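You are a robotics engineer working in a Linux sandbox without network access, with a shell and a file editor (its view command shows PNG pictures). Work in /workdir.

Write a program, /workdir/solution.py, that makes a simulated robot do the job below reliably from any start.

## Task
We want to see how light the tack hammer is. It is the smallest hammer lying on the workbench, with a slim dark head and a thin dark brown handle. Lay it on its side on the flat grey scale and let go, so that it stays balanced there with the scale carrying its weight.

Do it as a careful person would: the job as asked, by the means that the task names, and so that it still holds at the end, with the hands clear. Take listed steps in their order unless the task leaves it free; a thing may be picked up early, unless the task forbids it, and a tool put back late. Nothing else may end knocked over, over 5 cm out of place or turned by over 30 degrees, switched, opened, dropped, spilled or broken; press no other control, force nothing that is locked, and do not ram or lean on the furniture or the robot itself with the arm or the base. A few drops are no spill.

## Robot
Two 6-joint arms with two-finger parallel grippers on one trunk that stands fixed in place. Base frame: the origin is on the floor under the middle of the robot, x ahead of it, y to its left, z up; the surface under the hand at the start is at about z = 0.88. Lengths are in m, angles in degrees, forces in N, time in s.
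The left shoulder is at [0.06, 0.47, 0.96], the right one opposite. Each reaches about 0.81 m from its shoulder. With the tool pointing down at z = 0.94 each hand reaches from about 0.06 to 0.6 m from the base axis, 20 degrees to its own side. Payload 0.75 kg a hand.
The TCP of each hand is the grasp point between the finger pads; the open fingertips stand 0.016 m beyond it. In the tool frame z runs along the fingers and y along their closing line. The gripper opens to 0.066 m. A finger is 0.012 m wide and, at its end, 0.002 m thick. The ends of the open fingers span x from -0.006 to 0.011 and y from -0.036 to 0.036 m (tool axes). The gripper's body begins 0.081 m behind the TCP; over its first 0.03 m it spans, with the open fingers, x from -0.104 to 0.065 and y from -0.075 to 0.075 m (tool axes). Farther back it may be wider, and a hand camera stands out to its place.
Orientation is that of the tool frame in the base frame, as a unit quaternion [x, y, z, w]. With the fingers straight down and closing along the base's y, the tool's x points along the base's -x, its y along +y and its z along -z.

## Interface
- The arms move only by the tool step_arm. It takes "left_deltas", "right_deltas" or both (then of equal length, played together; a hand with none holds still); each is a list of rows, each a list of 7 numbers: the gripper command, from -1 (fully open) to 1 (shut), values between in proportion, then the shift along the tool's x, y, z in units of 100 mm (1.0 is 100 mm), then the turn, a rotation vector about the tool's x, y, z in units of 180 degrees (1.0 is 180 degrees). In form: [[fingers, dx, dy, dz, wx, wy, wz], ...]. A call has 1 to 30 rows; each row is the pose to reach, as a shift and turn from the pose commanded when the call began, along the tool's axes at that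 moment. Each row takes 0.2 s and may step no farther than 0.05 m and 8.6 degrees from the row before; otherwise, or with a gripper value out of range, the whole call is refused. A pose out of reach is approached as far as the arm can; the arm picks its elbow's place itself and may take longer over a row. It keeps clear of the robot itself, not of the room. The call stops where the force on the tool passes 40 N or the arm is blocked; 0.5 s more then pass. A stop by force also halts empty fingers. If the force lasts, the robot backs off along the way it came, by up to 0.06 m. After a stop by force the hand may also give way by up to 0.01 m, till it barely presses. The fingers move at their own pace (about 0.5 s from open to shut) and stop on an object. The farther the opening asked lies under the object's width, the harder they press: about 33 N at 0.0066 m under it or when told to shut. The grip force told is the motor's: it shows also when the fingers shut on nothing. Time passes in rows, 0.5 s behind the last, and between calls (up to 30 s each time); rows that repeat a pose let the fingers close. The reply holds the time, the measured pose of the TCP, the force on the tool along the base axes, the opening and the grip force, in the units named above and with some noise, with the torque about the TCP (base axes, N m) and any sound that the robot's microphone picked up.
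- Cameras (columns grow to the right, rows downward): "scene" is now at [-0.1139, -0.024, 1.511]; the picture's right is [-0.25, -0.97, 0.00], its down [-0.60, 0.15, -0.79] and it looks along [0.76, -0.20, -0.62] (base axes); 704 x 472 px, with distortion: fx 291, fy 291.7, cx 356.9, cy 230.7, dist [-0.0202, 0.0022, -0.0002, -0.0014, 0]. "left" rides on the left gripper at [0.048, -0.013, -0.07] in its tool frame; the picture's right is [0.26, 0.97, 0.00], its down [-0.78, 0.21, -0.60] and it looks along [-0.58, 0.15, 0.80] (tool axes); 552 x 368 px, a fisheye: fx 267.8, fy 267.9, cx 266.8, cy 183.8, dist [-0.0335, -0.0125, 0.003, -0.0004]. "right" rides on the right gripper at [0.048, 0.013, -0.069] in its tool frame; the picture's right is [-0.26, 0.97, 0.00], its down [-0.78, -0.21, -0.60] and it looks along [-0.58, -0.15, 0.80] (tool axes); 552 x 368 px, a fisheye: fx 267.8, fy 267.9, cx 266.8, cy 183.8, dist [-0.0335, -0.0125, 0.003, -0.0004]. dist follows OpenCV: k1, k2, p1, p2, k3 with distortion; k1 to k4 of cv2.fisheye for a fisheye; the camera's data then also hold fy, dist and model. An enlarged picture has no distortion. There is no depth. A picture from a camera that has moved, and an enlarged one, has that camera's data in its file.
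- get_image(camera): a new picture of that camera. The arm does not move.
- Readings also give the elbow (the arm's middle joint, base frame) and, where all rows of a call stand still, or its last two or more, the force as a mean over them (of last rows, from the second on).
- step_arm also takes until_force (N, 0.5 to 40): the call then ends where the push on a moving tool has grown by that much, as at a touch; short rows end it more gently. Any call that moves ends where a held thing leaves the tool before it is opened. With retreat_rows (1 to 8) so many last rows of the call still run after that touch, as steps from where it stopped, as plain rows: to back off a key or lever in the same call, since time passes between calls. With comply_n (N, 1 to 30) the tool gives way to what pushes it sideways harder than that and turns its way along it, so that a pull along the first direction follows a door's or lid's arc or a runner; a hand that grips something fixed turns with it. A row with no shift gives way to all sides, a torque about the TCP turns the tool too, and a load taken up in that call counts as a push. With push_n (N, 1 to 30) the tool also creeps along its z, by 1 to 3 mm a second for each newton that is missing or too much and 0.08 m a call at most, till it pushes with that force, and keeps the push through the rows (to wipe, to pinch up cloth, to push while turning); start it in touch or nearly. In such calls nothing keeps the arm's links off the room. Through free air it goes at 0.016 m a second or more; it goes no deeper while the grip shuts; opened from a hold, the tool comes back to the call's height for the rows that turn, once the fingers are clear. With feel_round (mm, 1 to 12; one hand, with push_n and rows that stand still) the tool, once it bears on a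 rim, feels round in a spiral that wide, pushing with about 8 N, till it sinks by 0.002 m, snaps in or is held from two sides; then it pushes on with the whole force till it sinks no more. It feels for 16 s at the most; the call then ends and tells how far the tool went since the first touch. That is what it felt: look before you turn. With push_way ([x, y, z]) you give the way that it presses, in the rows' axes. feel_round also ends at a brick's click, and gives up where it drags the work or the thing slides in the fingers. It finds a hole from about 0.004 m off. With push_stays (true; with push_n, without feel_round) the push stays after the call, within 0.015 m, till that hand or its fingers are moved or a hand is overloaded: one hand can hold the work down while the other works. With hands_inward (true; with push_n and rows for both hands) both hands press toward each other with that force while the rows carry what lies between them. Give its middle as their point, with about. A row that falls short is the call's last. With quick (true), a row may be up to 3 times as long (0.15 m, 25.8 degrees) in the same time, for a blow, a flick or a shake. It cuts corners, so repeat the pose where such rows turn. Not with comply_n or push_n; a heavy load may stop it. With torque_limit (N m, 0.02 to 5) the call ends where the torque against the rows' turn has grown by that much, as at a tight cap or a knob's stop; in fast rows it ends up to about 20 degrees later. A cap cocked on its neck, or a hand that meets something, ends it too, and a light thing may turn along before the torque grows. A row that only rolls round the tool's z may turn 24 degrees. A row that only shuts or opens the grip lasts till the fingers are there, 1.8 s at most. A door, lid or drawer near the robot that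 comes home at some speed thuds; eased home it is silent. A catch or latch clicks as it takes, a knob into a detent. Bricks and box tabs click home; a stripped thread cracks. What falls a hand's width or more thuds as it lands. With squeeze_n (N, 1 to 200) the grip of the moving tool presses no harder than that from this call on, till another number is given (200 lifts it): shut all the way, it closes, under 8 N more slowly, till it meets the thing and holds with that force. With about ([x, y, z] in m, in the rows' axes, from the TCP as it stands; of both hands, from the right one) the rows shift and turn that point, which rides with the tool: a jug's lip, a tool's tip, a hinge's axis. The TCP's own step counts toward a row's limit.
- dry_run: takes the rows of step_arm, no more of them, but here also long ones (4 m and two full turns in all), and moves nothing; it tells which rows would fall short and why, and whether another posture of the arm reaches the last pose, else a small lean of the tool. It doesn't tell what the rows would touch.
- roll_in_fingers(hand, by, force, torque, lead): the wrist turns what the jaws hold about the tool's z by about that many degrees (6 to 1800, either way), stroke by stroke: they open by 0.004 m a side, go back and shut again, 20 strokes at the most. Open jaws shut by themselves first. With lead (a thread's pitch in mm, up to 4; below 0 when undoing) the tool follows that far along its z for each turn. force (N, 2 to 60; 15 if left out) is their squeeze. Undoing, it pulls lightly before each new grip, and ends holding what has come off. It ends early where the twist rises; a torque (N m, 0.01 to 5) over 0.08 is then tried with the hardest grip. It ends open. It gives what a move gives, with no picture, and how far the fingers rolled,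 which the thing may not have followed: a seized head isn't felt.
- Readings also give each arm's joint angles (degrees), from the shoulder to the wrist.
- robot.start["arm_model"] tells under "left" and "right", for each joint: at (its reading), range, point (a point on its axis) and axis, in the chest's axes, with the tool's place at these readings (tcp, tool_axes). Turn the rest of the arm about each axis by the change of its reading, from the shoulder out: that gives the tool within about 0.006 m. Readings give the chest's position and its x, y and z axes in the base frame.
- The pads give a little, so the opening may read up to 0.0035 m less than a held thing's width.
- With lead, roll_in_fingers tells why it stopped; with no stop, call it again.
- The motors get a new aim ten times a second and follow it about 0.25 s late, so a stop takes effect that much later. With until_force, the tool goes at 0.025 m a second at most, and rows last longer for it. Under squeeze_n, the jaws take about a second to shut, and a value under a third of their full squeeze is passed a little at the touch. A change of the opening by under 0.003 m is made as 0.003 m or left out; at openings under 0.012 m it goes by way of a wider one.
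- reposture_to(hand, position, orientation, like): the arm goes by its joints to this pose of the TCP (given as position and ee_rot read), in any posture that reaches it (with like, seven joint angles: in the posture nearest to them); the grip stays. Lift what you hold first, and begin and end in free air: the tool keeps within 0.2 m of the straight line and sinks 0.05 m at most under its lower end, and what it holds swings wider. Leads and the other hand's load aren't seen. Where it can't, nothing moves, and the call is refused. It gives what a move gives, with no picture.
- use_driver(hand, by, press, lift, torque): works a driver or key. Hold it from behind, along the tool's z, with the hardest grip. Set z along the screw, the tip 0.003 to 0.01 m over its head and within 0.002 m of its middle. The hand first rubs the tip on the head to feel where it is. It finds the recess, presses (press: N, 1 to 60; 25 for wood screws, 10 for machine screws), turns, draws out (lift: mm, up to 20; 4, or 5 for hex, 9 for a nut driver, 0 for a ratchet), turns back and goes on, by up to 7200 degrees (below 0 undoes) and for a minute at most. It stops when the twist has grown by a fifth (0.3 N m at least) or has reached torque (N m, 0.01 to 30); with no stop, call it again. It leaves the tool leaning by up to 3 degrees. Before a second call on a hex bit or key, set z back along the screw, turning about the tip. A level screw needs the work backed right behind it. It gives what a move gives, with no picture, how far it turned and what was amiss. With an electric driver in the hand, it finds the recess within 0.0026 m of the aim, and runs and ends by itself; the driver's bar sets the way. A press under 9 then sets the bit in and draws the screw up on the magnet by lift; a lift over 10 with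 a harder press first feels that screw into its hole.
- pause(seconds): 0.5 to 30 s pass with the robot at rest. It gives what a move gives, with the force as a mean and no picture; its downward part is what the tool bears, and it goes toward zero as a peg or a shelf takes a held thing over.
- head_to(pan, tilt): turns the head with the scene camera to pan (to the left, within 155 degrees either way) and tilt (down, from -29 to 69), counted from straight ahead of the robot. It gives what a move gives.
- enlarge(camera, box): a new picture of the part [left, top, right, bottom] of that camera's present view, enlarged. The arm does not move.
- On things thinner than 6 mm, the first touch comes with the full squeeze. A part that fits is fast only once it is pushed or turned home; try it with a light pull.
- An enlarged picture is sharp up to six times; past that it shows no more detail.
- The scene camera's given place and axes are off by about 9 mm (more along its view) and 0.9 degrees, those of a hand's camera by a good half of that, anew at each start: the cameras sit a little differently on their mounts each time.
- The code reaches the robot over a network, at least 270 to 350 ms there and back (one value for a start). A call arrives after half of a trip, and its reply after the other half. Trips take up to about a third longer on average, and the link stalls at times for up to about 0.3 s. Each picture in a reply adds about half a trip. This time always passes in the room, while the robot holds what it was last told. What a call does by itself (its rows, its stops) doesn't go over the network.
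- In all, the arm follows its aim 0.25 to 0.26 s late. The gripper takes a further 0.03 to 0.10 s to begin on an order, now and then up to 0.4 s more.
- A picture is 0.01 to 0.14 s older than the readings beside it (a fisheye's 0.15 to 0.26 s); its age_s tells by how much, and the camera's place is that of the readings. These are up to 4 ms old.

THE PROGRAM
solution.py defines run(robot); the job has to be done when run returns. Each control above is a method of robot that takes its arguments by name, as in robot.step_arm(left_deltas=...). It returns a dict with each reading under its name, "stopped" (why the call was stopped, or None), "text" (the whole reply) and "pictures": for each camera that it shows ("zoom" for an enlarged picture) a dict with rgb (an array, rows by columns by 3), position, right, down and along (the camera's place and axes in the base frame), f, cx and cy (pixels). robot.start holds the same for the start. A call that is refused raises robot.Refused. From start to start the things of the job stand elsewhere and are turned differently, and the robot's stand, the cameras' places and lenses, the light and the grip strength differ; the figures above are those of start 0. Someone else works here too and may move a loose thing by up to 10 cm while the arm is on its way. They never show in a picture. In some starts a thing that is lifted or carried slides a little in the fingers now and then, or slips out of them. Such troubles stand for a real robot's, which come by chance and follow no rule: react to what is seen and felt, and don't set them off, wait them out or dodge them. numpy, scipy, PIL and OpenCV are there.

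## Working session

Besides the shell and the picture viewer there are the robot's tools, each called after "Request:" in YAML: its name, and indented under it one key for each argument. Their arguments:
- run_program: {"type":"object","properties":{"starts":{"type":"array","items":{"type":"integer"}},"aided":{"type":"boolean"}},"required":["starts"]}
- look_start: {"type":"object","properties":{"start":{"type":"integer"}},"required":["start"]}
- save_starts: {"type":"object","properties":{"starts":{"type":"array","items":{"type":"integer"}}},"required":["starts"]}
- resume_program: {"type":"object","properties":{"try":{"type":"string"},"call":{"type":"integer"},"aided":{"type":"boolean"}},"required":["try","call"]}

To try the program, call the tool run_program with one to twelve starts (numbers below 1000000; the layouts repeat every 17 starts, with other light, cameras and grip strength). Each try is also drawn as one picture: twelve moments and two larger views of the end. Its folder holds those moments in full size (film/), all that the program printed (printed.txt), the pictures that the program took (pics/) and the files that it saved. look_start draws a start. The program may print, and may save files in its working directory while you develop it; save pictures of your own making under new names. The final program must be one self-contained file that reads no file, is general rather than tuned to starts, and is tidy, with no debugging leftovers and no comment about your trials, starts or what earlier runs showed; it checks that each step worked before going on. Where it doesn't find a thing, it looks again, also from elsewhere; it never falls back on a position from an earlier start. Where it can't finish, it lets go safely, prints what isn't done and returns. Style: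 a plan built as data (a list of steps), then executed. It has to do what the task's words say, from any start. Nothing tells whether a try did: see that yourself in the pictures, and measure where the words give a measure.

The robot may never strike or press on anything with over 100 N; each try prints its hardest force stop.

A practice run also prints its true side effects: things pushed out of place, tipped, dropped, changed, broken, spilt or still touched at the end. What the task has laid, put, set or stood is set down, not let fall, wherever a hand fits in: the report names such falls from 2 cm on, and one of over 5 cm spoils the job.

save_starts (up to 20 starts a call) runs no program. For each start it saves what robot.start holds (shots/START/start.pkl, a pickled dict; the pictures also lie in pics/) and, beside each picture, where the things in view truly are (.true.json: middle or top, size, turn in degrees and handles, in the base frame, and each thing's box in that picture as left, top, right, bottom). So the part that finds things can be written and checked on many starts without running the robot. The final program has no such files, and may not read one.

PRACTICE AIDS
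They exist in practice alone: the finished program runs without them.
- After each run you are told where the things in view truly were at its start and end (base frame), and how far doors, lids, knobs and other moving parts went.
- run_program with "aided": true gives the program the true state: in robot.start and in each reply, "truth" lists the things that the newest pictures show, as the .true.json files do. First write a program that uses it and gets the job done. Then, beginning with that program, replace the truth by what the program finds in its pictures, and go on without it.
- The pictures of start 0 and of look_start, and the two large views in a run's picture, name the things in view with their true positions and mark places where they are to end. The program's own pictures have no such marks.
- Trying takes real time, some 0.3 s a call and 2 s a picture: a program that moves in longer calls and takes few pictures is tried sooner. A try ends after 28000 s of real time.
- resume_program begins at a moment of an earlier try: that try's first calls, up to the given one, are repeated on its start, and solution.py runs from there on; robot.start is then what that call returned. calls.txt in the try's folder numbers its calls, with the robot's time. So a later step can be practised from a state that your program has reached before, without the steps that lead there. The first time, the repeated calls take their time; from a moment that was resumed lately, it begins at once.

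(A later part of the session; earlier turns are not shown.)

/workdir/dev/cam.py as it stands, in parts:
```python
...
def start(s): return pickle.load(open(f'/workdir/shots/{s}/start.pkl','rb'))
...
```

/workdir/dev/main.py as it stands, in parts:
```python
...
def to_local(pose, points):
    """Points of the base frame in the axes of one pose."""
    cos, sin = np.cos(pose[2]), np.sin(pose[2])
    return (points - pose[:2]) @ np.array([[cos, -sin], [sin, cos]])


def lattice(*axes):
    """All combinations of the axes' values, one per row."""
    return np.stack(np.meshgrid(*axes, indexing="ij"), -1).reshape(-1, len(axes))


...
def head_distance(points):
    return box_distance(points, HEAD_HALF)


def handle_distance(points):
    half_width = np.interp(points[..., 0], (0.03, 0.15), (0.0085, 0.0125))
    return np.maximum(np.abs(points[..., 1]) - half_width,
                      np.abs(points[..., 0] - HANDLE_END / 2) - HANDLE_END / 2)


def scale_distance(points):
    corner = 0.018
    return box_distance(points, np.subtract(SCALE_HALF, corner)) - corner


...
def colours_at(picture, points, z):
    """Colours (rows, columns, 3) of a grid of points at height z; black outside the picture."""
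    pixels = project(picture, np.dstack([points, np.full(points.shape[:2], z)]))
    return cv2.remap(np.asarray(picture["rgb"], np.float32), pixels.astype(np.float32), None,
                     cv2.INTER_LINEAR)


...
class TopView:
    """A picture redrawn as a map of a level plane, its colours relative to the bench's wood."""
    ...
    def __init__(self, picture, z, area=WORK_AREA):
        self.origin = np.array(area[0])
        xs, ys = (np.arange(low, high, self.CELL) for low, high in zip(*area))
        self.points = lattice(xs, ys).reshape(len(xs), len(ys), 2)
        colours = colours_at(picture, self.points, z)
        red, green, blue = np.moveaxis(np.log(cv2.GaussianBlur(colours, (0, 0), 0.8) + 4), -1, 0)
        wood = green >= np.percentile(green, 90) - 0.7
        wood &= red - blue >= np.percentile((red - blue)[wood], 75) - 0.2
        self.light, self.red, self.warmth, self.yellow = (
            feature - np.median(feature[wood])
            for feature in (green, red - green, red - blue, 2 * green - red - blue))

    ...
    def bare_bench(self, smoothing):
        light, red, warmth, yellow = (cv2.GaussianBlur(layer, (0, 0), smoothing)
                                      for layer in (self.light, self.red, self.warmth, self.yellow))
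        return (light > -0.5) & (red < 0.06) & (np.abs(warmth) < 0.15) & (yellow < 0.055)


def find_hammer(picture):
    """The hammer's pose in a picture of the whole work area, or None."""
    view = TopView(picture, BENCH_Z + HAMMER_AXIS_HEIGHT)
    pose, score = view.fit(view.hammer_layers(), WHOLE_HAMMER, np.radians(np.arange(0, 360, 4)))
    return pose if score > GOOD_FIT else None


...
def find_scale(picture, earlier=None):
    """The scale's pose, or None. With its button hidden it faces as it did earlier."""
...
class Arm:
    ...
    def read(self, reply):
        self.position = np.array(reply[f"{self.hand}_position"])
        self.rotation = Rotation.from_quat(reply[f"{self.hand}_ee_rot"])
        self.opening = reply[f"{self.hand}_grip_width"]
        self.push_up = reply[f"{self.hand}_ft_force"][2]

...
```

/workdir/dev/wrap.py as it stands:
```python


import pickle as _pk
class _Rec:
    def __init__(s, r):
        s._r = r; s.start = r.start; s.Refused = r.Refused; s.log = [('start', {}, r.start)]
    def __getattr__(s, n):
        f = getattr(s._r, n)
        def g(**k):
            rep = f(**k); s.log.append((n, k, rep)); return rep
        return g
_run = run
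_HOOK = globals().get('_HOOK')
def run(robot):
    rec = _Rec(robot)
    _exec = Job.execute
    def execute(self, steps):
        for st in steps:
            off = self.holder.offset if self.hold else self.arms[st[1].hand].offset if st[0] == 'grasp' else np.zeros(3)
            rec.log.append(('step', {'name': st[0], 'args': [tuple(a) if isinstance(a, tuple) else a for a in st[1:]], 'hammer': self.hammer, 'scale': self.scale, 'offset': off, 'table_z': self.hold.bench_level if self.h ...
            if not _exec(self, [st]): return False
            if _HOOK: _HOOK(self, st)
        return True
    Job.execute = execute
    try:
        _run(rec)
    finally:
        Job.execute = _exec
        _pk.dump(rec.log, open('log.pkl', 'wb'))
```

```bash
cd /workdir && cat dev/t_plan2.py; echo ------; cat dev/t_photo.py; echo ------; cat dev/t_false.py; echo -----; cat dev/t_place.py; echo ----; cat dev/t_touch.py; echo ----; cat dev/trace.py; echo; grep -n "yellow" dev/main_v1.py
```

```text
import sys,glob,time,pickle; sys.path.insert(0,'/workdir/dev')
import numpy as np, cv2, main as M
from cam import truth, save
from t_plan import draw, show, Rb
np.set_printoptions(precision=3, suppress=True, linewidth=200, floatmode='fixed')
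paths=sorted(glob.glob('/workdir/runs/00[45]_start*/log.pkl'),key=lambda p:int(p.split('start')[1].split('/')[0])%17)
ims=[]
for path in paths:
    log=pickle.load(open(path,'rb'))
    Z=[r['pictures']['zoom'] for n,k,r in log if n=='enlarge']
    rb=Rb(log[0][2]); arms={h:M.Arm(rb,h) for h in M.SIDES}
    h=M.find_hammer(Z[0]); sc=M.find_scale(Z[0]); h2=M.find_hammer_near(Z[0],h,0.88); room=M.Room(Z[0],h2,sc)
    t=time.time(); mv=M.Planner(arms,h2,sc,room).next_move(); t=time.time()-t
    f=lambda m:m and f"{m.cost:.1f} {tuple(m.grip)} {m.onto_scale} {m.path[-1]} n{len(m.path)}"
    out=f"{path[14:-8]} {t:.1f}s dh{(h2-h)*(1000,1000,57)} {f(mv)}"
    im=np.ascontiguousarray(show(Z[0],room,mv)[::-1,::-1])
    if mv and not mv.onto_scale:
        m2=M.Planner(arms,mv.path[-1],sc,room).next_move(); out+=' then '+f(m2); draw(im,room.view,m2.path[-1],(0,255,0),2)
    print(out); ims.append(im[::-1,::-1])
save('/tmp/a.png',cv2.resize(np.vstack([np.hstack(ims[i*5:i*5+5]+[ims[0]*0]*(5-len(ims[i*5:i*5+5]))) for i in range(4)]),None,fx=0.72,fy=0.72,interpolation=cv2.INTER_AREA))
------
import sys,glob,time,pickle; sys.path.insert(0,'/workdir/dev')
import numpy as np, cv2, main as M
from multiprocessing import Pool
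cv2.setNumThreads(1)
np.set_printoptions(precision=2, suppress=True, linewidth=200, floatmode='fixed')
scores=[]; spots=[]
_fit=M.TopView.fit
def fit(self,*a):
    p,s=_fit(self,*a); scores.append(s); return p,s
M.TopView.fit=fit
_ds=M.TopView.dark_spot
def ds(self,*a):
    s=_ds(self,*a); spots.append(s); return s
M.TopView.dark_spot=ds
def alter(pic,wood,blur,noise,gamma,cast,seed):
    rng=np.random.default_rng(seed); im=pic['rgb'].astype(np.float32)/255
    im=im**gamma*np.array(cast); g=np.percentile(im[...,1],70); im=im*wood/255/g
    if blur: im=cv2.GaussianBlur(im,(0,0),blur)
    im=np.clip(im*255+rng.normal(0,noise,im.shape),0,255).astype(np.uint8)
    return {**pic,'rgb':im}
ALT={'same':None,'dim':(70,0,4,1,(1,1,1)),'bright':(205,0,2,1,(1,1,1)),'vbright':(225,0,2,1,(1,1,1)),'blur':(140,1.5,5,1,(1,1,1)),'flat':(150,0,2,0.8,(1,1,1)),'hard':(140,0,2,1.25,(1,1,1)),'warmbr':(195,0,2,1,(1.12,1,0.85)),'coldbr':(195,0,2,1,(0.9,1,1.15))}
def d(a,b): return np.inf if a is None or b is None else np.linalg.norm(M.to_world(a,[(0,0),(0.1,0)])-M.to_world(b,[(0,0),(0.1,0)]),axis=-1).max()*1000
def one(path):
    log=pickle.load(open(path,'rb'))
    Z=[r['pictures']['zoom'] for n,k,r in log if n=='enlarge']
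    L=[r['pictures']['left'] for n,k,r in log if n=='get_image' and k['camera']=='left']
    h0=M.find_hammer(Z[0]); s0=M.find_scale(Z[0]); n0=[M.find_hammer_near(l,h0,0.88) for l in L[:2]]
    r0=M.Room(Z[0],h0,s0); out={}
    for name,a in ALT.items():
        f=(lambda p:p) if a is None else (lambda p:alter(p,*a,0))
        z=f(Z[0]); h=M.find_hammer(z); hs=scores[-1]; s=M.find_scale(z); ss=scores[-1]; sp=abs(spots[-1]-spots[-2])
        ns=[];nd=[]
        for l,n in zip(L[:2],n0):
            nd.append(d(M.find_hammer_near(f(l),h0,0.88),n)); ns.append(scores[-1])
        r=M.Room(z,h0,s0)
        out[name]=[hs,d(h,h0),ss,d(s,s0),sp,min(ns,default=1),max(nd,default=0),((r.distance==0)&(r0.distance>0.01)).mean()*100,((r.distance>0.01)&(r0.distance==0)).mean()*100,M.hammer_has_left(z,h0)]
    return out
if __name__=='__main__':
    paths=sorted(sum((glob.glob(f'/workdir/runs/{p}_start*/log.pkl') for p in sys.argv[1:]),[]))
    with Pool(2) as p: R=p.map(one,paths)
    print('hs dh ss ds spot near dnear extra-obst missed-obst left')
    for name in ALT:
        a=np.array([r[name] for r in R],float); print(f'{name:8s}',np.array([a[:,i].min() if i in (0,2,4,5) else a[:,i].max() for i in range(10)]))
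------
import sys,glob,time,pickle; sys.path.insert(0,'/workdir/dev')
import numpy as np, cv2, main as M
from cam import truth, save, start
np.set_printoptions(precision=2, suppress=True, linewidth=200, floatmode='fixed')
ims=[]
for path in sorted(glob.glob('/workdir/runs/00[34]_start*/log.pkl')):
    log=pickle.load(open(path,'rb'))
    Z=[r['pictures']['zoom'] for n,k,r in log if n=='enlarge']
    L=[r['pictures']['left'] for n,k,r in log if n=='get_image' and k['camera']=='left']
    A=np.radians(np.arange(0,360,4))
    v=M.TopView(Z[0],0.89); e=np.array(v.hammer_layers()); h,hs=v.fit(e,M.WHOLE_HAMMER,A)
    p=M.to_local(h,v.points); e2=e*(np.minimum(M.head_distance(p),M.handle_distance(p))>0.012)
    fp,fs=v.fit(e2,M.WHOLE_HAMMER,A)
    v=M.TopView(Z[3] if '003' in path else Z[-2],0.89); es=v.fit(np.array(v.hammer_layers()),M.WHOLE_HAMMER,A)[1]
    out=f'{path[14:-8]} true {hs:.2f} end {es:.2f} false {fs:.2f} {fp}'
    for l in L[:2]:
        mid=M.to_world(h,[(0.05,0)])[0]
        v=M.TopView(l,0.89,(mid-0.16,mid+0.16)); e=np.array(v.hammer_layers()); hd=h[2]+np.radians(np.arange(-32,33,4))
        n,s=v.fit(e,M.HAMMER_FRONT,hd); p=M.to_local(n,v.points); e2=e*(np.minimum(M.head_distance(p),M.handle_distance(p))>0.012)
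        out+=f' | {s:.2f} false {v.fit(e2,M.HAMMER_FRONT,hd)[1]:.2f}'
        if s<0.60: ims.append(np.vstack([M.colours_at(l,v.points,0.89).astype(np.uint8)[::-1,::-1][:160,:160],(np.dstack([e[1],e[0],e[0]])*255).astype(np.uint8)[::-1,::-1][:160,:160]]))
    print(out)
if ims: save('/tmp/a.png',cv2.resize(np.hstack(ims),None,fx=1.6,fy=1.6))
-----
import sys,pickle,glob; sys.path.insert(0,'/workdir/dev')
import numpy as np, cv2, main as M
from multiprocessing import Pool
cv2.setNumThreads(1)
np.set_printoptions(precision=1, suppress=True, linewidth=200, floatmode='fixed')
def one(path):
    log=pickle.load(open(path,'rb')); st=[k for n,k,r in log if n=='step']
    car=[k for k in st if k['name']=='carry']
    if not car: return path
    goal=car[-1]['args'][0][-1]; res=[k for k in st if k['name']=='check_result']; h=res[-1]['hammer']; s=res[-1]['scale']; s0=res[0]['scale']
    e=np.r_[M.to_local(goal,h[:2])*1000,np.degrees(M.wrap(h[2]-goal[2]))]
    ds=np.r_[(s-s0)[:2]*1000,np.degrees(M.wrap(s[2]-s0[2]))]
    g=[k for k in st if k['name']=='grasp'][-1]['args'][0]
    return f"{path[14:-8]} {g} err{e} scale moved{ds} margins head {M.edge_margin(s,h,M.HEAD_OUTLINE)*1000:.0f} middle {M.edge_margin(s,h,[(0.111,0)])*1000:.0f} button {M.button_margin(s,h,M.OUTLINE)*1000:.0f}"
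if __name__=='__main__':
    for p in sorted(sum((glob.glob(f'/workdir/runs/{p}_start*/log.pkl') for p in sys.argv[1:]),[])): print(one(p))
----
import sys,pickle,glob; sys.path.insert(0,'/workdir/dev')
import numpy as np
from scipy.spatial.transform import Rotation as R
def segs(path):
    log=pickle.load(open(path,'rb')); last=dict(log[0][2]); out=[]
    for n,k,r in log[1:]:
        if n=='step': out.append((k,[])); continue
        if n=='step_arm':
            h='left' if 'left_deltas' in k else 'right'; rows=np.array(k[h+'_deltas']); rot=R.from_quat(last[h+'_ee_rot'])
            p=np.array(r[h+'_position']); w=p-0.2*R.from_quat(r[h+'_ee_rot']).apply([0,0,1])-(0.06,0.47 if h=='left' else -0.47,0.96)
            out[-1][1].append(dict(h=h,cmd=rot.apply(rows[-1,1:4])*100,p=p*1000,got=(p-last[h+'_position'])*1000,F=np.array(r[h+'_ft_force']),spare=606-1000*np.linalg.norm(w),w=r[h+'_grip_width']))
        last.update(r)
    return out
if __name__=='__main__':
  for path in sorted(sum((glob.glob(f'/workdir/runs/{p}_start*/log.pkl') for p in sys.argv[1:]),[])):
    S=segs(path)
    for i,(k,c) in enumerate(S):
        if k['name']=='carry' and c: zs=[x['p'][2]-k['table_z']*1000 for x in c]; fm=max(np.linalg.norm(x['F']) for x in c)
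        if k['name']!='set_down' or not c: continue
        exp=k['table_z']*1000+(18 if k['args'] and k['args'][0] else 0)
        dn=[x for x in c if x['cmd'][2]<-1]; up=[x for x in c if x['cmd'][2]>1]
        print(path[14:-8],c[0]['h'][0],f"sp{c[0]['spare']:3.0f} carry {min(zs):.0f}-{max(zs):.0f} F{fm:.0f} touch{dn[-1]['p'][2]-exp:+3.0f} rel{c[-1]['p'][2]-dn[-1]['p'][2]:+.0f} dz",' '.join(f"{-x['got'][2]:.1f}" for x in dn[-6:]),'Fz',' '.join(f"{x['F'][2]:.0f}" for x in dn[-6:]),'up',' '.join(f"{x['F'][2]:.0f}" for x in up),'shift',np.linalg.norm(c[-1]['got'][:2]).round(1))
----
import sys,pickle; sys.path.insert(0,'/workdir/dev')
import numpy as np
from scipy.spatial.transform import Rotation as R
np.set_printoptions(precision=1, suppress=True, linewidth=200, floatmode='fixed')
def trace(path,only=None,t0=0,t1=1e9):
    log=pickle.load(open(f'/workdir/runs/{path}/log.pkl','rb')); last=dict(log[0][2]); step=None; i=0
    for n,k,r in log[1:]:
        if n=='step':
            step=k['name']
            if (not only or step in only) and t0<=last['t']<=t1: print('==',step,[a for a in k['args'] if isinstance(a,tuple)],'off',k['offset']*(1000,1000,57.3),'tz',round(k['table_z'],4))
            continue
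        i+=1
        if n=='step_arm':
            h='left' if 'left_deltas' in k else 'right'; rows=np.array(k[h+'_deltas']); rot=R.from_quat(last[h+'_ee_rot'])
            d=rot.apply(rows[-1,1:4])*100; p=np.array(r[h+'_position']); got=(p-last[h+'_position'])*1000
            e=(R.from_quat(r[h+'_ee_rot'])*R.from_quat([0,1,0,0]).inv()).as_euler('ZXY',degrees=True)
            if (not only or step in only) and t0<=r['t']<=t1: print(f"{i} {r['t']:.0f} {h[0]} n{len(rows)} cmd{d} got{got} p{np.round(p*1000).astype(int)} e{np.round(e).astype(int)} F{np.round(r[h+'_ft_force']).astype(int)} w{r[h+'_grip_width']*1000:.1f}",'STOP' if r['stopped'] else '', r.get('sound',''))
        last.update(r)
if __name__=='__main__':
    a=sys.argv; trace(a[1],a[2].split(',') if len(a)>2 and a[2]!='-' else None,*map(float,a[3:]))

174:        self.light, self.red, self.warmth, self.yellow = (
234:        warmth, yellow, light = (cv2.GaussianBlur(layer, (0, 0), 2.0)
235:                                 for layer in (self.warmth, self.yellow, self.light))
236:        return (np.abs(warmth) < 0.15) & (np.abs(yellow) < 0.055) & (light > -0.5)
```

```bash
cd /workdir && sed -i 's/M.hammer_has_left(z,h0)/M.hammer_has_left(z,h0,0.88)/' dev/t_photo.py && sed -i 's/M.edge_margin/M.margin_inside/g' dev/t_place.py && time python dev/t_photo.py 004 && cp dev/main.py /tmp/main_keep.py && sed -i 's/(np.abs(warmth) < 0.15) & (yellow < 0.055)/(np.abs(warmth) < 0.15) \& (np.abs(yellow) < 0.055)/' dev/main.py && grep -n "yellow) <" dev/main.py && python dev/t_photo.py 004
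```

```text
hs dh ss ds spot near dnear extra-obst missed-obst left
same     [0.73 0.00 0.87 0.00 0.38 0.65 0.00 0.00 0.00 0.00]
dim      [0.69 2.10 0.87 0.28 0.38 0.66 5.71 0.17 1.15 0.00]
bright   [0.73 0.10 0.86 0.12 0.41 0.65 0.30 1.69 0.13 0.00]
vbright  [ 0.71  2.26  0.85  0.42  0.43  0.67  1.72 11.98  0.23  0.00]
blur     [0.79 2.00 0.87 0.34 0.29 0.66 3.23 0.04 0.68 0.00]
flat     [0.64 0.75 0.88 0.92 0.32 0.67 2.00 0.00 4.80 0.00]
hard     [0.76 2.00 0.86 1.02 0.47 0.62 1.80 1.26 0.00 0.00]
warmbr   [0.72 0.16 0.86 0.34 0.40 0.65 1.25 5.01 0.22 0.00]
coldbr   [0.73 0.06 0.85 0.63 0.40 0.65 0.42 0.55 0.07 0.00]
269:        return (light > -0.5) & (red < 0.06) & (np.abs(warmth) < 0.15) & (np.abs(yellow) < 0.055)
hs dh ss ds spot near dnear extra-obst missed-obst left
same     [0.73 0.00 0.87 0.00 0.38 0.65 0.00 0.00 0.00 0.00]
dim      [0.69 2.10 0.87 0.28 0.38 0.66 5.71 0.60 1.15 0.00]
bright   [0.73 0.10 0.86 0.12 0.41 0.65 0.30 1.69 0.13 0.00]
vbright  [ 0.71  2.26  0.85  0.42  0.43  0.67  1.72 16.46  0.23  0.00]
blur     [0.79 2.00 0.87 0.34 0.29 0.66 3.23 0.12 0.68 0.00]
flat     [0.64 0.75 0.88 0.92 0.32 0.67 2.00 0.00 4.77 0.00]
hard     [0.76 2.00 0.86 1.02 0.47 0.62 1.80 1.28 0.00 0.00]
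warmbr   [0.72 0.16 0.86 0.34 0.40 0.65 1.25 5.71 0.22 0.00]
coldbr   [0.73 0.06 0.85 0.63 0.40 0.65 0.42 0.55 0.07 0.00]
real	0m54.626s
user	1m45.953s
sys	0m0.578s
```

```bash
cd /workdir && python dev/t_plan2.py
```

```text
004_start102 0.4s dh[ 0.803  0.616 -0.415] 5.0 ('left', 0.04, 20, 0) False [0.370 0.030 0.262] n10 then 1.1 ('right', 0.04, 30, 0) True [ 0.360 -0.223  0.785] n15
005_start102 0.4s dh[ 0.803  0.616 -0.415] 5.0 ('left', 0.04, 20, 0) False [0.370 0.030 0.262] n10 then 1.1 ('right', 0.04, 30, 0) True [ 0.360 -0.223  0.785] n15
004_start103 0.5s dh[-0.042  0.442 -0.615] 1.2 ('left', 0.04, 30, 0) True [ 0.341 -0.041 -0.654] n13
004_start104 0.5s dh[ 0.983  0.563 -0.729] 2.0 ('left', 0.04, 35, 0) True [ 0.351 -0.076 -1.309] n21
004_start105 0.4s dh[0.000 0.000 0.000] 4.5 ('left', 0.04, 20, 0) False [0.325 0.000 0.000] n7 then 0.8 ('right', 0.04, 20, 0) True [ 0.336 -0.264  1.047] n19
005_start106 0.5s dh[0.000 0.000 0.000] 4.9 ('left', 0.04, 20, 0) False [0.355 0.045 0.524] n11 then 1.0 ('right', 0.04, 30, 0) True [ 0.359 -0.213  1.047] n15
005_start107 0.5s dh[-0.374  0.198 -0.427] 4.0 ('left', 0.04, 35, 0) True [ 0.312 -0.103 -1.309] n21
005_start108 0.5s dh[ 0.735  0.245 -0.440] 6.7 ('left', 0.04, 20, 0) False [0.340 0.075 1.309] n17 then 1.6 ('right', 0.04, 35, 0) True [ 0.459 -0.078  0.524] n15
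005_start109 0.5s dh[0.000 0.000 0.000] 2.0 ('left', 0.04, 35, 0) True [ 0.472  0.026 -0.916] n14
005_start110 0.5s dh[ 0.000 -2.000  0.000] 0.9 ('left', 0.04, 20, 0) True [ 0.392  0.064 -1.440] n17
005_start111 0.5s dh[0.000 0.000 0.000] 1.3 ('left', 0.04, 25, 0) True [ 0.270 -0.035  0.000] n9
005_start112 0.4s dh[0.000 0.000 0.000] 5.0 ('left', 0.04, 30, 0) False [0.355 0.000 0.000] n7 then 1.0 ('right', 0.04, 25, 0) True [ 0.368 -0.217  0.131] n10
005_start113 0.4s dh[0.000 0.000 0.000] 5.4 ('left', 0.04, 25, 0) False [0.355 0.030 0.262] n8 then 1.6 ('right', 0.04, 30, 0) True [ 0.521 -0.159  1.440] n19
005_start114 0.5s dh[0.000 0.000 0.000] 4.9 ('left', 0.04, 20, 0) False [0.325 0.030 0.262] n7 then 1.2 ('right', 0.04, 25, 0) True [ 0.278 -0.170 -0.262] n13
005_start115 0.5s dh[-0.009  0.464 -0.528] 1.4 ('left', 0.04, 30, 0) True [ 0.443  0.036 -1.440] n16
005_start116 0.5s dh[0.000 0.000 0.000] 1.7 ('left', 0.04, 30, 0) True [ 0.366 -0.013 -0.131] n9
004_start100 0.5s dh[0.000 0.000 0.000] 1.7 ('left', 0.04, 30, 0) True [ 0.337 -0.054 -0.654] n14
004_start101 0.5s dh[-0.843  0.221 -0.314] 4.6 ('left', 0.04, 20, 0) False [0.325 0.030 0.262] n10 then 0.8 ('right', 0.04, 25, 0) True [ 0.298 -0.217  1.047] n17
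```

View /tmp/a.png

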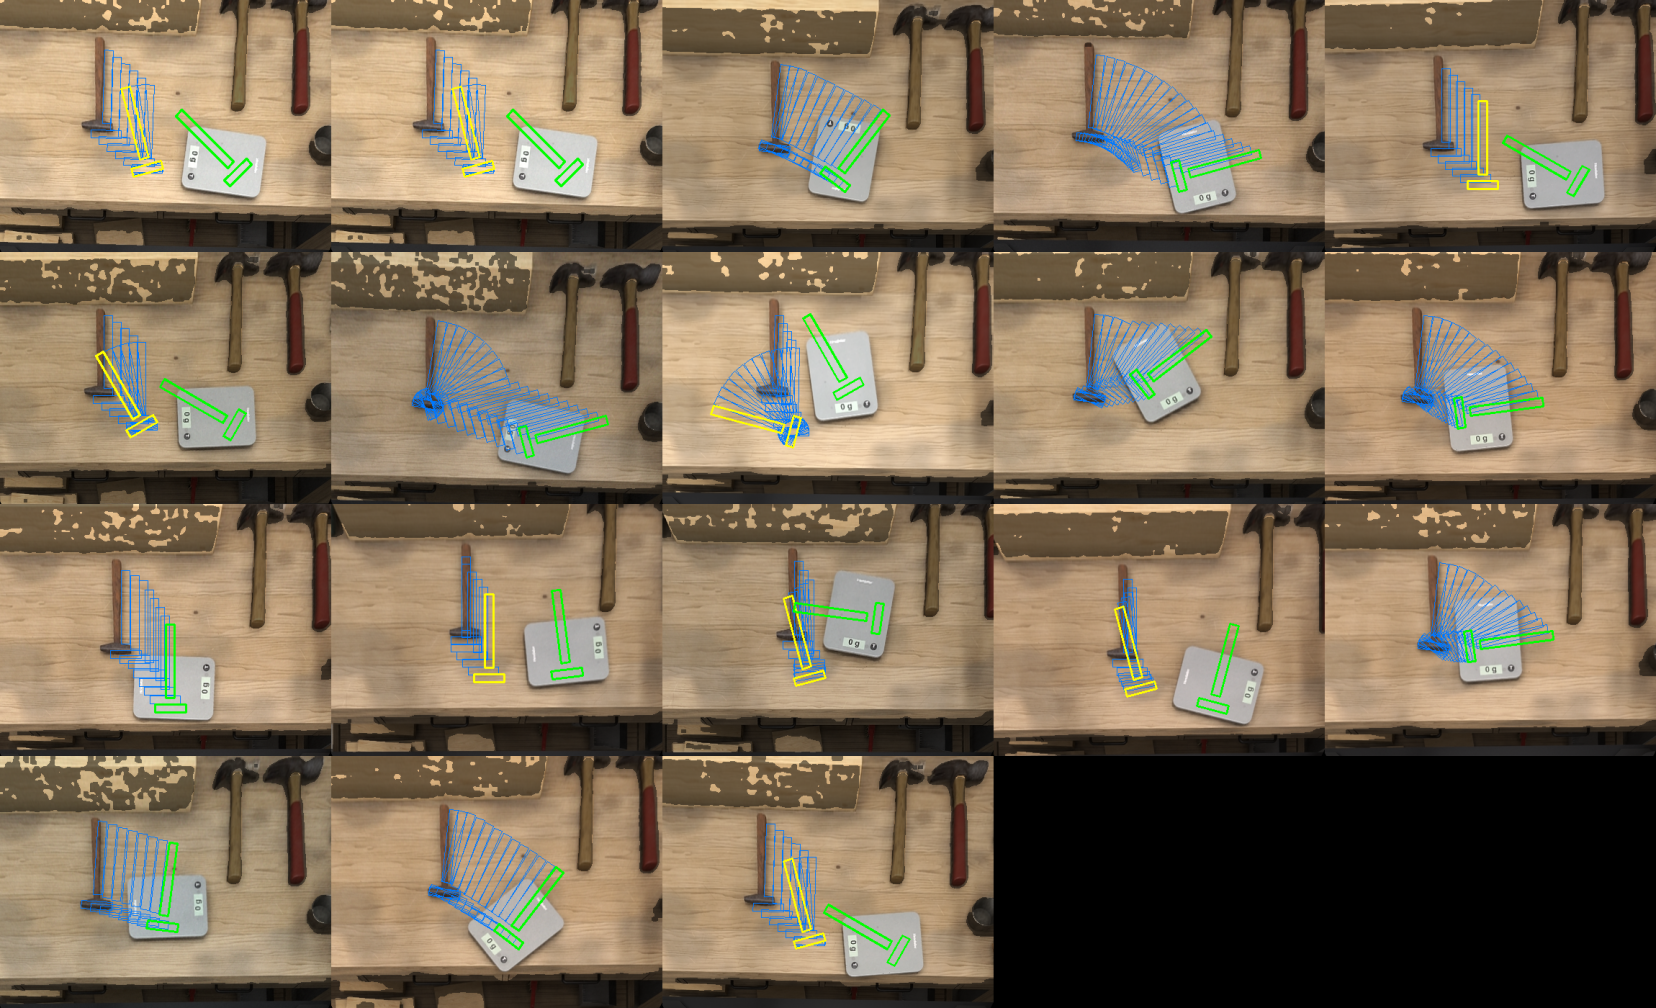

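```bash
cd /workdir && cat > dev/t_block.py <<'EOF'
import sys,glob,time,pickle; sys.path.insert(0,'/workdir/dev')
import numpy as np, cv2, main as M
from cam import save
np.set_printoptions(precision=3, suppress=True, linewidth=200, floatmode='fixed')
paths=sorted(glob.glob('/workdir/runs/00[45]_start*/log.pkl'),key=lambda p:int(p.split('start')[1].split('/')[0])%17)
ims=[]
for path in paths:
    log=pickle.load(open(path,'rb'))
    Z=[r['pictures']['zoom'] for n,k,r in log if n=='enlarge']
    v=M.TopView(Z[0],0.89); h=M.find_hammer(Z[0]); sc=M.find_scale(Z[0]); P=v.points
    at=M.to_local(h,P)
    known=(np.minimum(M.head_distance(at),M.handle_distance(at))<0.025)|(M.scale_distance(M.to_local(sc,P))<0.03)
    face=(P[...,0]>0.785)&(P[...,0]<0.82)&(P[...,1]>0.0)&(P[...,1]<0.25)
    bench=(P[...,0]>0.24)&(P[...,0]<0.68)&(P[...,1]>-0.1)&(P[...,1]<0.3)&~known
    out=path[14:-8]
    for name in ('yellow','red','warmth','light'):
        L=cv2.GaussianBlur(getattr(v,name),(0,0),3.0)
        out+=f" {name[0]} face{np.percentile(L[face],[5,50,95])} bench{np.percentile(L[bench],[0.2,99.8])}" if name in('yellow','red') else f" {name[0]}{np.median(L[face]):.2f}"
    print(out)
EOF
python dev/t_block.py
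```

```text
004_start102 y face[0.051 0.064 0.075] bench[-0.028  0.018] r face[0.014 0.020 0.034] bench[-0.032  0.031] w0.10 l0.13
005_start102 y face[0.051 0.064 0.075] bench[-0.028  0.018] r face[0.014 0.020 0.034] bench[-0.032  0.031] w0.10 l0.13
004_start103 y face[0.046 0.060 0.071] bench[-0.029  0.020] r face[-0.017  0.018  0.041] bench[-0.030  0.019] w0.09 l0.15
004_start104 y face[0.055 0.061 0.071] bench[-0.029  0.018] r face[0.017 0.023 0.033] bench[-0.031  0.020] w0.11 l0.13
004_start105 y face[0.056 0.067 0.075] bench[-0.027  0.018] r face[0.015 0.021 0.039] bench[-0.034  0.022] w0.11 l0.14
005_start106 y face[0.049 0.061 0.072] bench[-0.034  0.017] r face[0.003 0.017 0.039] bench[-0.034  0.024] w0.09 l0.17
005_start107 y face[0.048 0.055 0.068] bench[-0.030  0.062] r face[-0.035 -0.014  0.026] bench[-0.032  0.024] w0.03 l0.27
005_start108 y face[0.052 0.061 0.066] bench[-0.028  0.019] r face[0.017 0.021 0.027] bench[-0.031  0.016] w0.10 l0.14
005_start109 y face[0.055 0.065 0.076] bench[-0.031  0.021] r face[0.010 0.017 0.032] bench[-0.033  0.016] w0.10 l0.14
005_start110 y face[0.053 0.063 0.072] bench[-0.029  0.019] r face[0.013 0.018 0.040] bench[-0.030  0.015] w0.10 l0.14
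005_start111 y face[0.052 0.061 0.070] bench[-0.029  0.021] r face[0.013 0.021 0.041] bench[-0.029  0.019] w0.10 l0.14
005_start112 y face[0.059 0.065 0.071] bench[-0.027  0.020] r face[0.015 0.021 0.032] bench[-0.033  0.026] w0.10 l0.14
005_start113 y face[0.052 0.060 0.066] bench[-0.029  0.017] r face[0.012 0.019 0.028] bench[-0.033  0.027] w0.10 l0.15
005_start114 y face[0.049 0.063 0.075] bench[-0.035  0.018] r face[-0.003  0.023  0.042] bench[-0.034  0.023] w0.11 l0.14
005_start115 y face[0.051 0.058 0.064] bench[-0.028  0.020] r face[0.015 0.021 0.032] bench[-0.029  0.016] w0.10 l0.14
005_start116 y face[0.046 0.056 0.068] bench[-0.032  0.020] r face[-0.022  0.014  0.039] bench[-0.028  0.017] w0.08 l0.17
004_start100 y face[0.054 0.062 0.069] bench[-0.026  0.020] r face[0.011 0.018 0.023] bench[-0.032  0.024] w0.10 l0.15
004_start101 y face[0.050 0.059 0.071] bench[-0.030  0.017] r face[-0.003  0.019  0.041] bench[-0.032  0.013] w0.10 l0.15
```

```bash
cd /workdir && sed -i 's/(np.abs(yellow) < 0.055)/(yellow < 0.04)/' dev/main.py && python dev/t_photo.py 004 && python dev/t_plan2.py >/dev/null
```

```text
hs dh ss ds spot near dnear extra-obst missed-obst left
same     [0.73 0.00 0.87 0.00 0.38 0.65 0.00 0.00 0.00 0.00]
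dim      [0.69 2.10 0.87 0.28 0.38 0.66 5.71 0.34 0.24 0.00]
bright   [0.73 0.10 0.86 0.12 0.41 0.65 0.30 1.44 0.03 0.00]
vbright  [ 0.71  2.26  0.85  0.42  0.43  0.67  1.72 17.97  0.30  0.00]
blur     [0.79 2.00 0.87 0.34 0.29 0.66 3.23 0.06 0.04 0.00]
flat     [0.64 0.75 0.88 0.92 0.32 0.67 2.00 0.00 1.35 0.00]
hard     [0.76 2.00 0.86 1.02 0.47 0.62 1.80 1.12 0.00 0.00]
warmbr   [0.72 0.16 0.86 0.34 0.40 0.65 1.25 9.55 0.39 0.00]
coldbr   [0.73 0.06 0.85 0.63 0.40 0.65 0.42 0.02 0.10 0.00]
```

View /tmp/a.png

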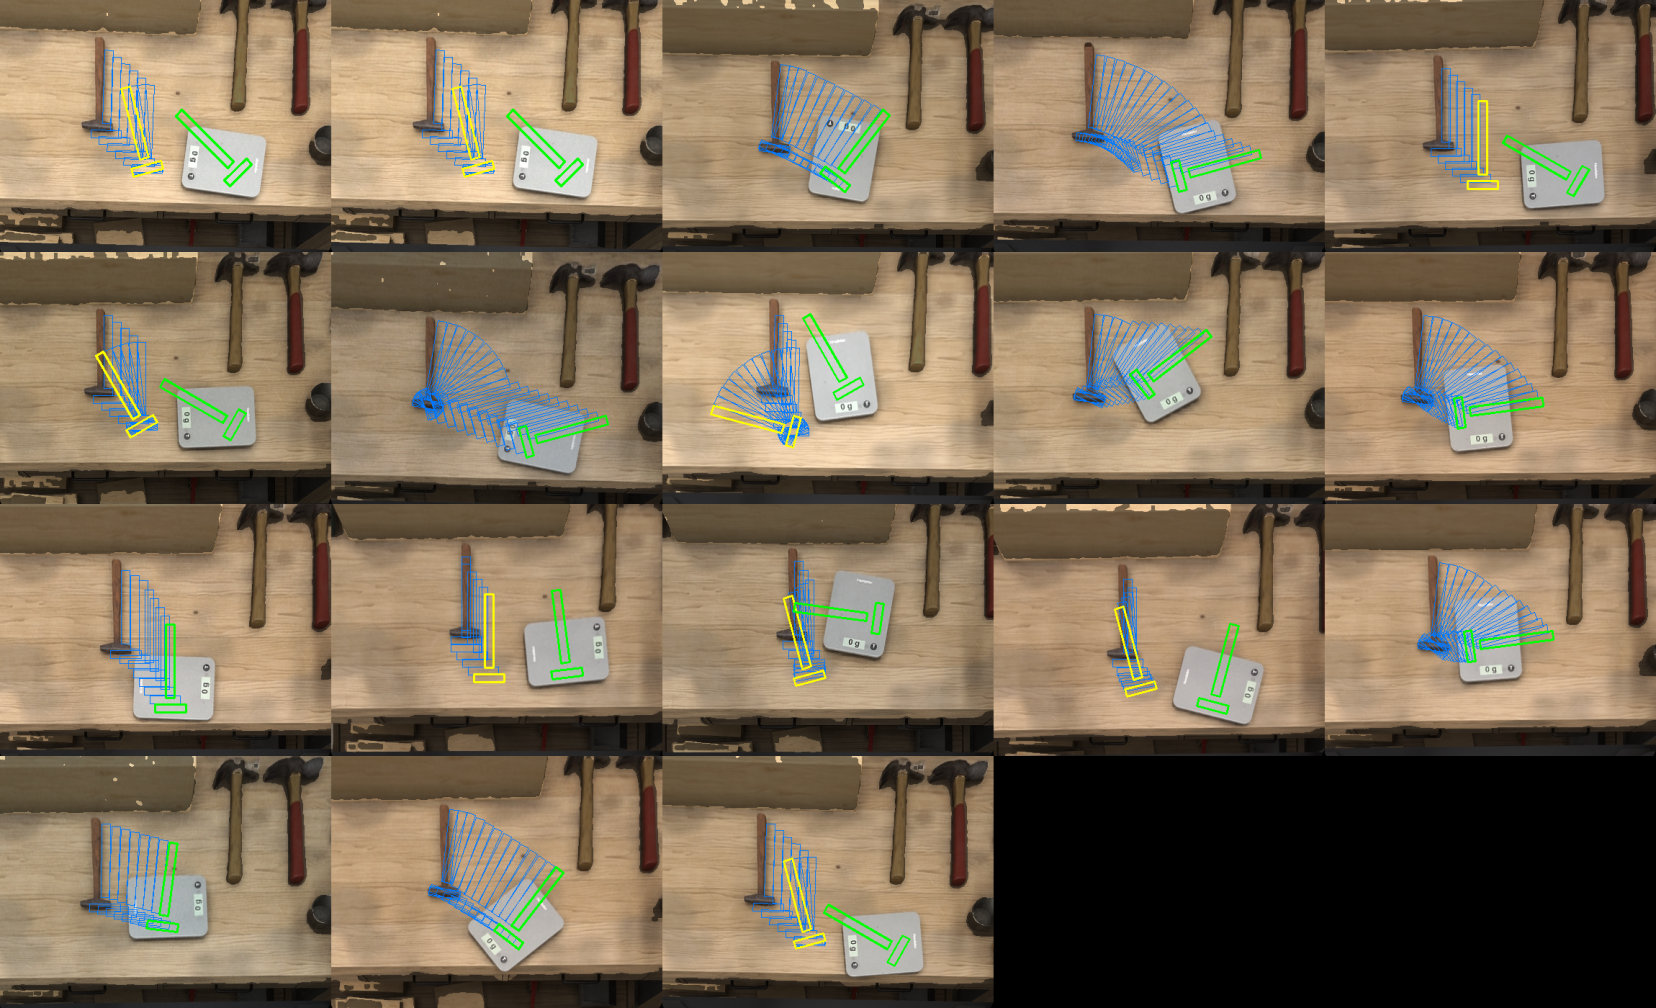

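```bash
cd /workdir && cat > dev/t_bright.py <<'EOF'
import sys,glob,time,pickle; sys.path.insert(0,'/workdir/dev')
import numpy as np, cv2, main as M
np.set_printoptions(precision=0, suppress=True, linewidth=200, floatmode='fixed')
P=M.lattice(np.arange(0.25,0.6,0.004),np.arange(-0.3,0.2,0.004))[None]
out=[]
for path in sorted(glob.glob('/workdir/shots/*/start.pkl')):
    s=pickle.load(open(path,'rb')); c=M.colours_at(s['pictures']['scene'],P[:,:30000],0.88)[0]
    out.append((np.percentile(c[:,0],90),path[15:-10],np.percentile(c,[50,90],axis=0).ravel(),(c[:,0]>250).mean()*100))
for path in sorted(glob.glob('/workdir/runs/*/log.pkl')):
    log=pickle.load(open(path,'rb'))
    Z=[r['pictures']['zoom'] for n,k,r in log if n=='enlarge']
    if not Z: continue
    c=M.colours_at(Z[0],P[:,:30000],0.88)[0]
    out.append((np.percentile(c[:,0],90),path[14:-8],np.percentile(c,[50,90],axis=0).ravel(),(c[:,0]>250).mean()*100))
out.sort(key=lambda o:o[0])
for o in out[:4]+out[-10:]: print(o[1],o[2],round(o[3],1))
print(len(out))
EOF
python dev/t_bright.py
```

```text
9 [122. 114.  92. 140. 130. 124.] 0.0
8 [130. 114.  93. 148. 132. 125.] 0.0
003_start9 [142. 129. 103. 152. 150. 152.] 0.0
7 [141. 123.  99. 158. 143. 127.] 0.0
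004_start100 [187. 159. 124. 201. 183. 178.] 0.0
005_start110 [185. 158. 122. 202. 179. 173.] 0.1
003_start6 [179. 164. 127. 203. 183. 175.] 0.0
005_start109 [183. 164. 129. 207. 183. 177.] 0.0
005_start111 [195. 167. 132. 209. 195. 192.] 0.4
003_start11 [182. 163. 125. 209. 183. 172.] 0.0
005_start115 [190. 167. 135. 217. 186. 181.] 0.2
004_start102 [213. 187. 148. 236. 217. 212.] 3.0
005_start102 [213. 187. 148. 236. 217. 212.] 3.0
005_start108 [210. 192. 156. 241. 212. 208.] 1.6
48
```

```bash
cd /workdir && python - <<'EOF'
p='dev/main.py'; s=open(p).read()
old='''        wood &= red - blue >= np.percentile((red - blue)[wood], 75) - 0.2
'''
new='''        wood &= red - blue >= np.percentile((red - blue)[wood], 75) - 0.2
        overexposed = wood & (red > np.log(250))
        red = np.where(overexposed, np.maximum(red, green + np.percentile((red - green)[wood], 60)), red)
'''
assert old in s
open(p,'w').write(s.replace(old,new))
EOF
python dev/t_photo.py 004
```

```text
hs dh ss ds spot near dnear extra-obst missed-obst left
same     [0.73 0.00 0.87 0.00 0.38 0.65 0.00 0.00 0.00 0.00]
dim      [0.69 2.12 0.87 0.28 0.38 0.66 5.71 0.34 0.24 0.00]
bright   [0.73 0.08 0.87 0.12 0.41 0.65 0.29 0.09 0.00 0.00]
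vbright  [0.72 0.15 0.86 0.45 0.43 0.66 1.35 2.75 0.02 0.00]
blur     [0.79 2.00 0.87 0.34 0.29 0.66 3.23 0.06 0.04 0.00]
flat     [0.64 0.73 0.88 0.92 0.32 0.67 2.00 0.00 1.35 0.00]
hard     [0.76 2.00 0.86 1.02 0.47 0.62 1.80 1.12 0.00 0.00]
warmbr   [0.73 0.11 0.87 0.19 0.41 0.65 0.32 1.93 0.03 0.00]
coldbr   [0.73 0.08 0.85 0.63 0.40 0.65 0.42 0.02 1.23 0.00]
```

```bash
cd /workdir && cat dev/main.py dev/wrap.py > solution.py && python -c "import solution"
```

```text
(no output)
```

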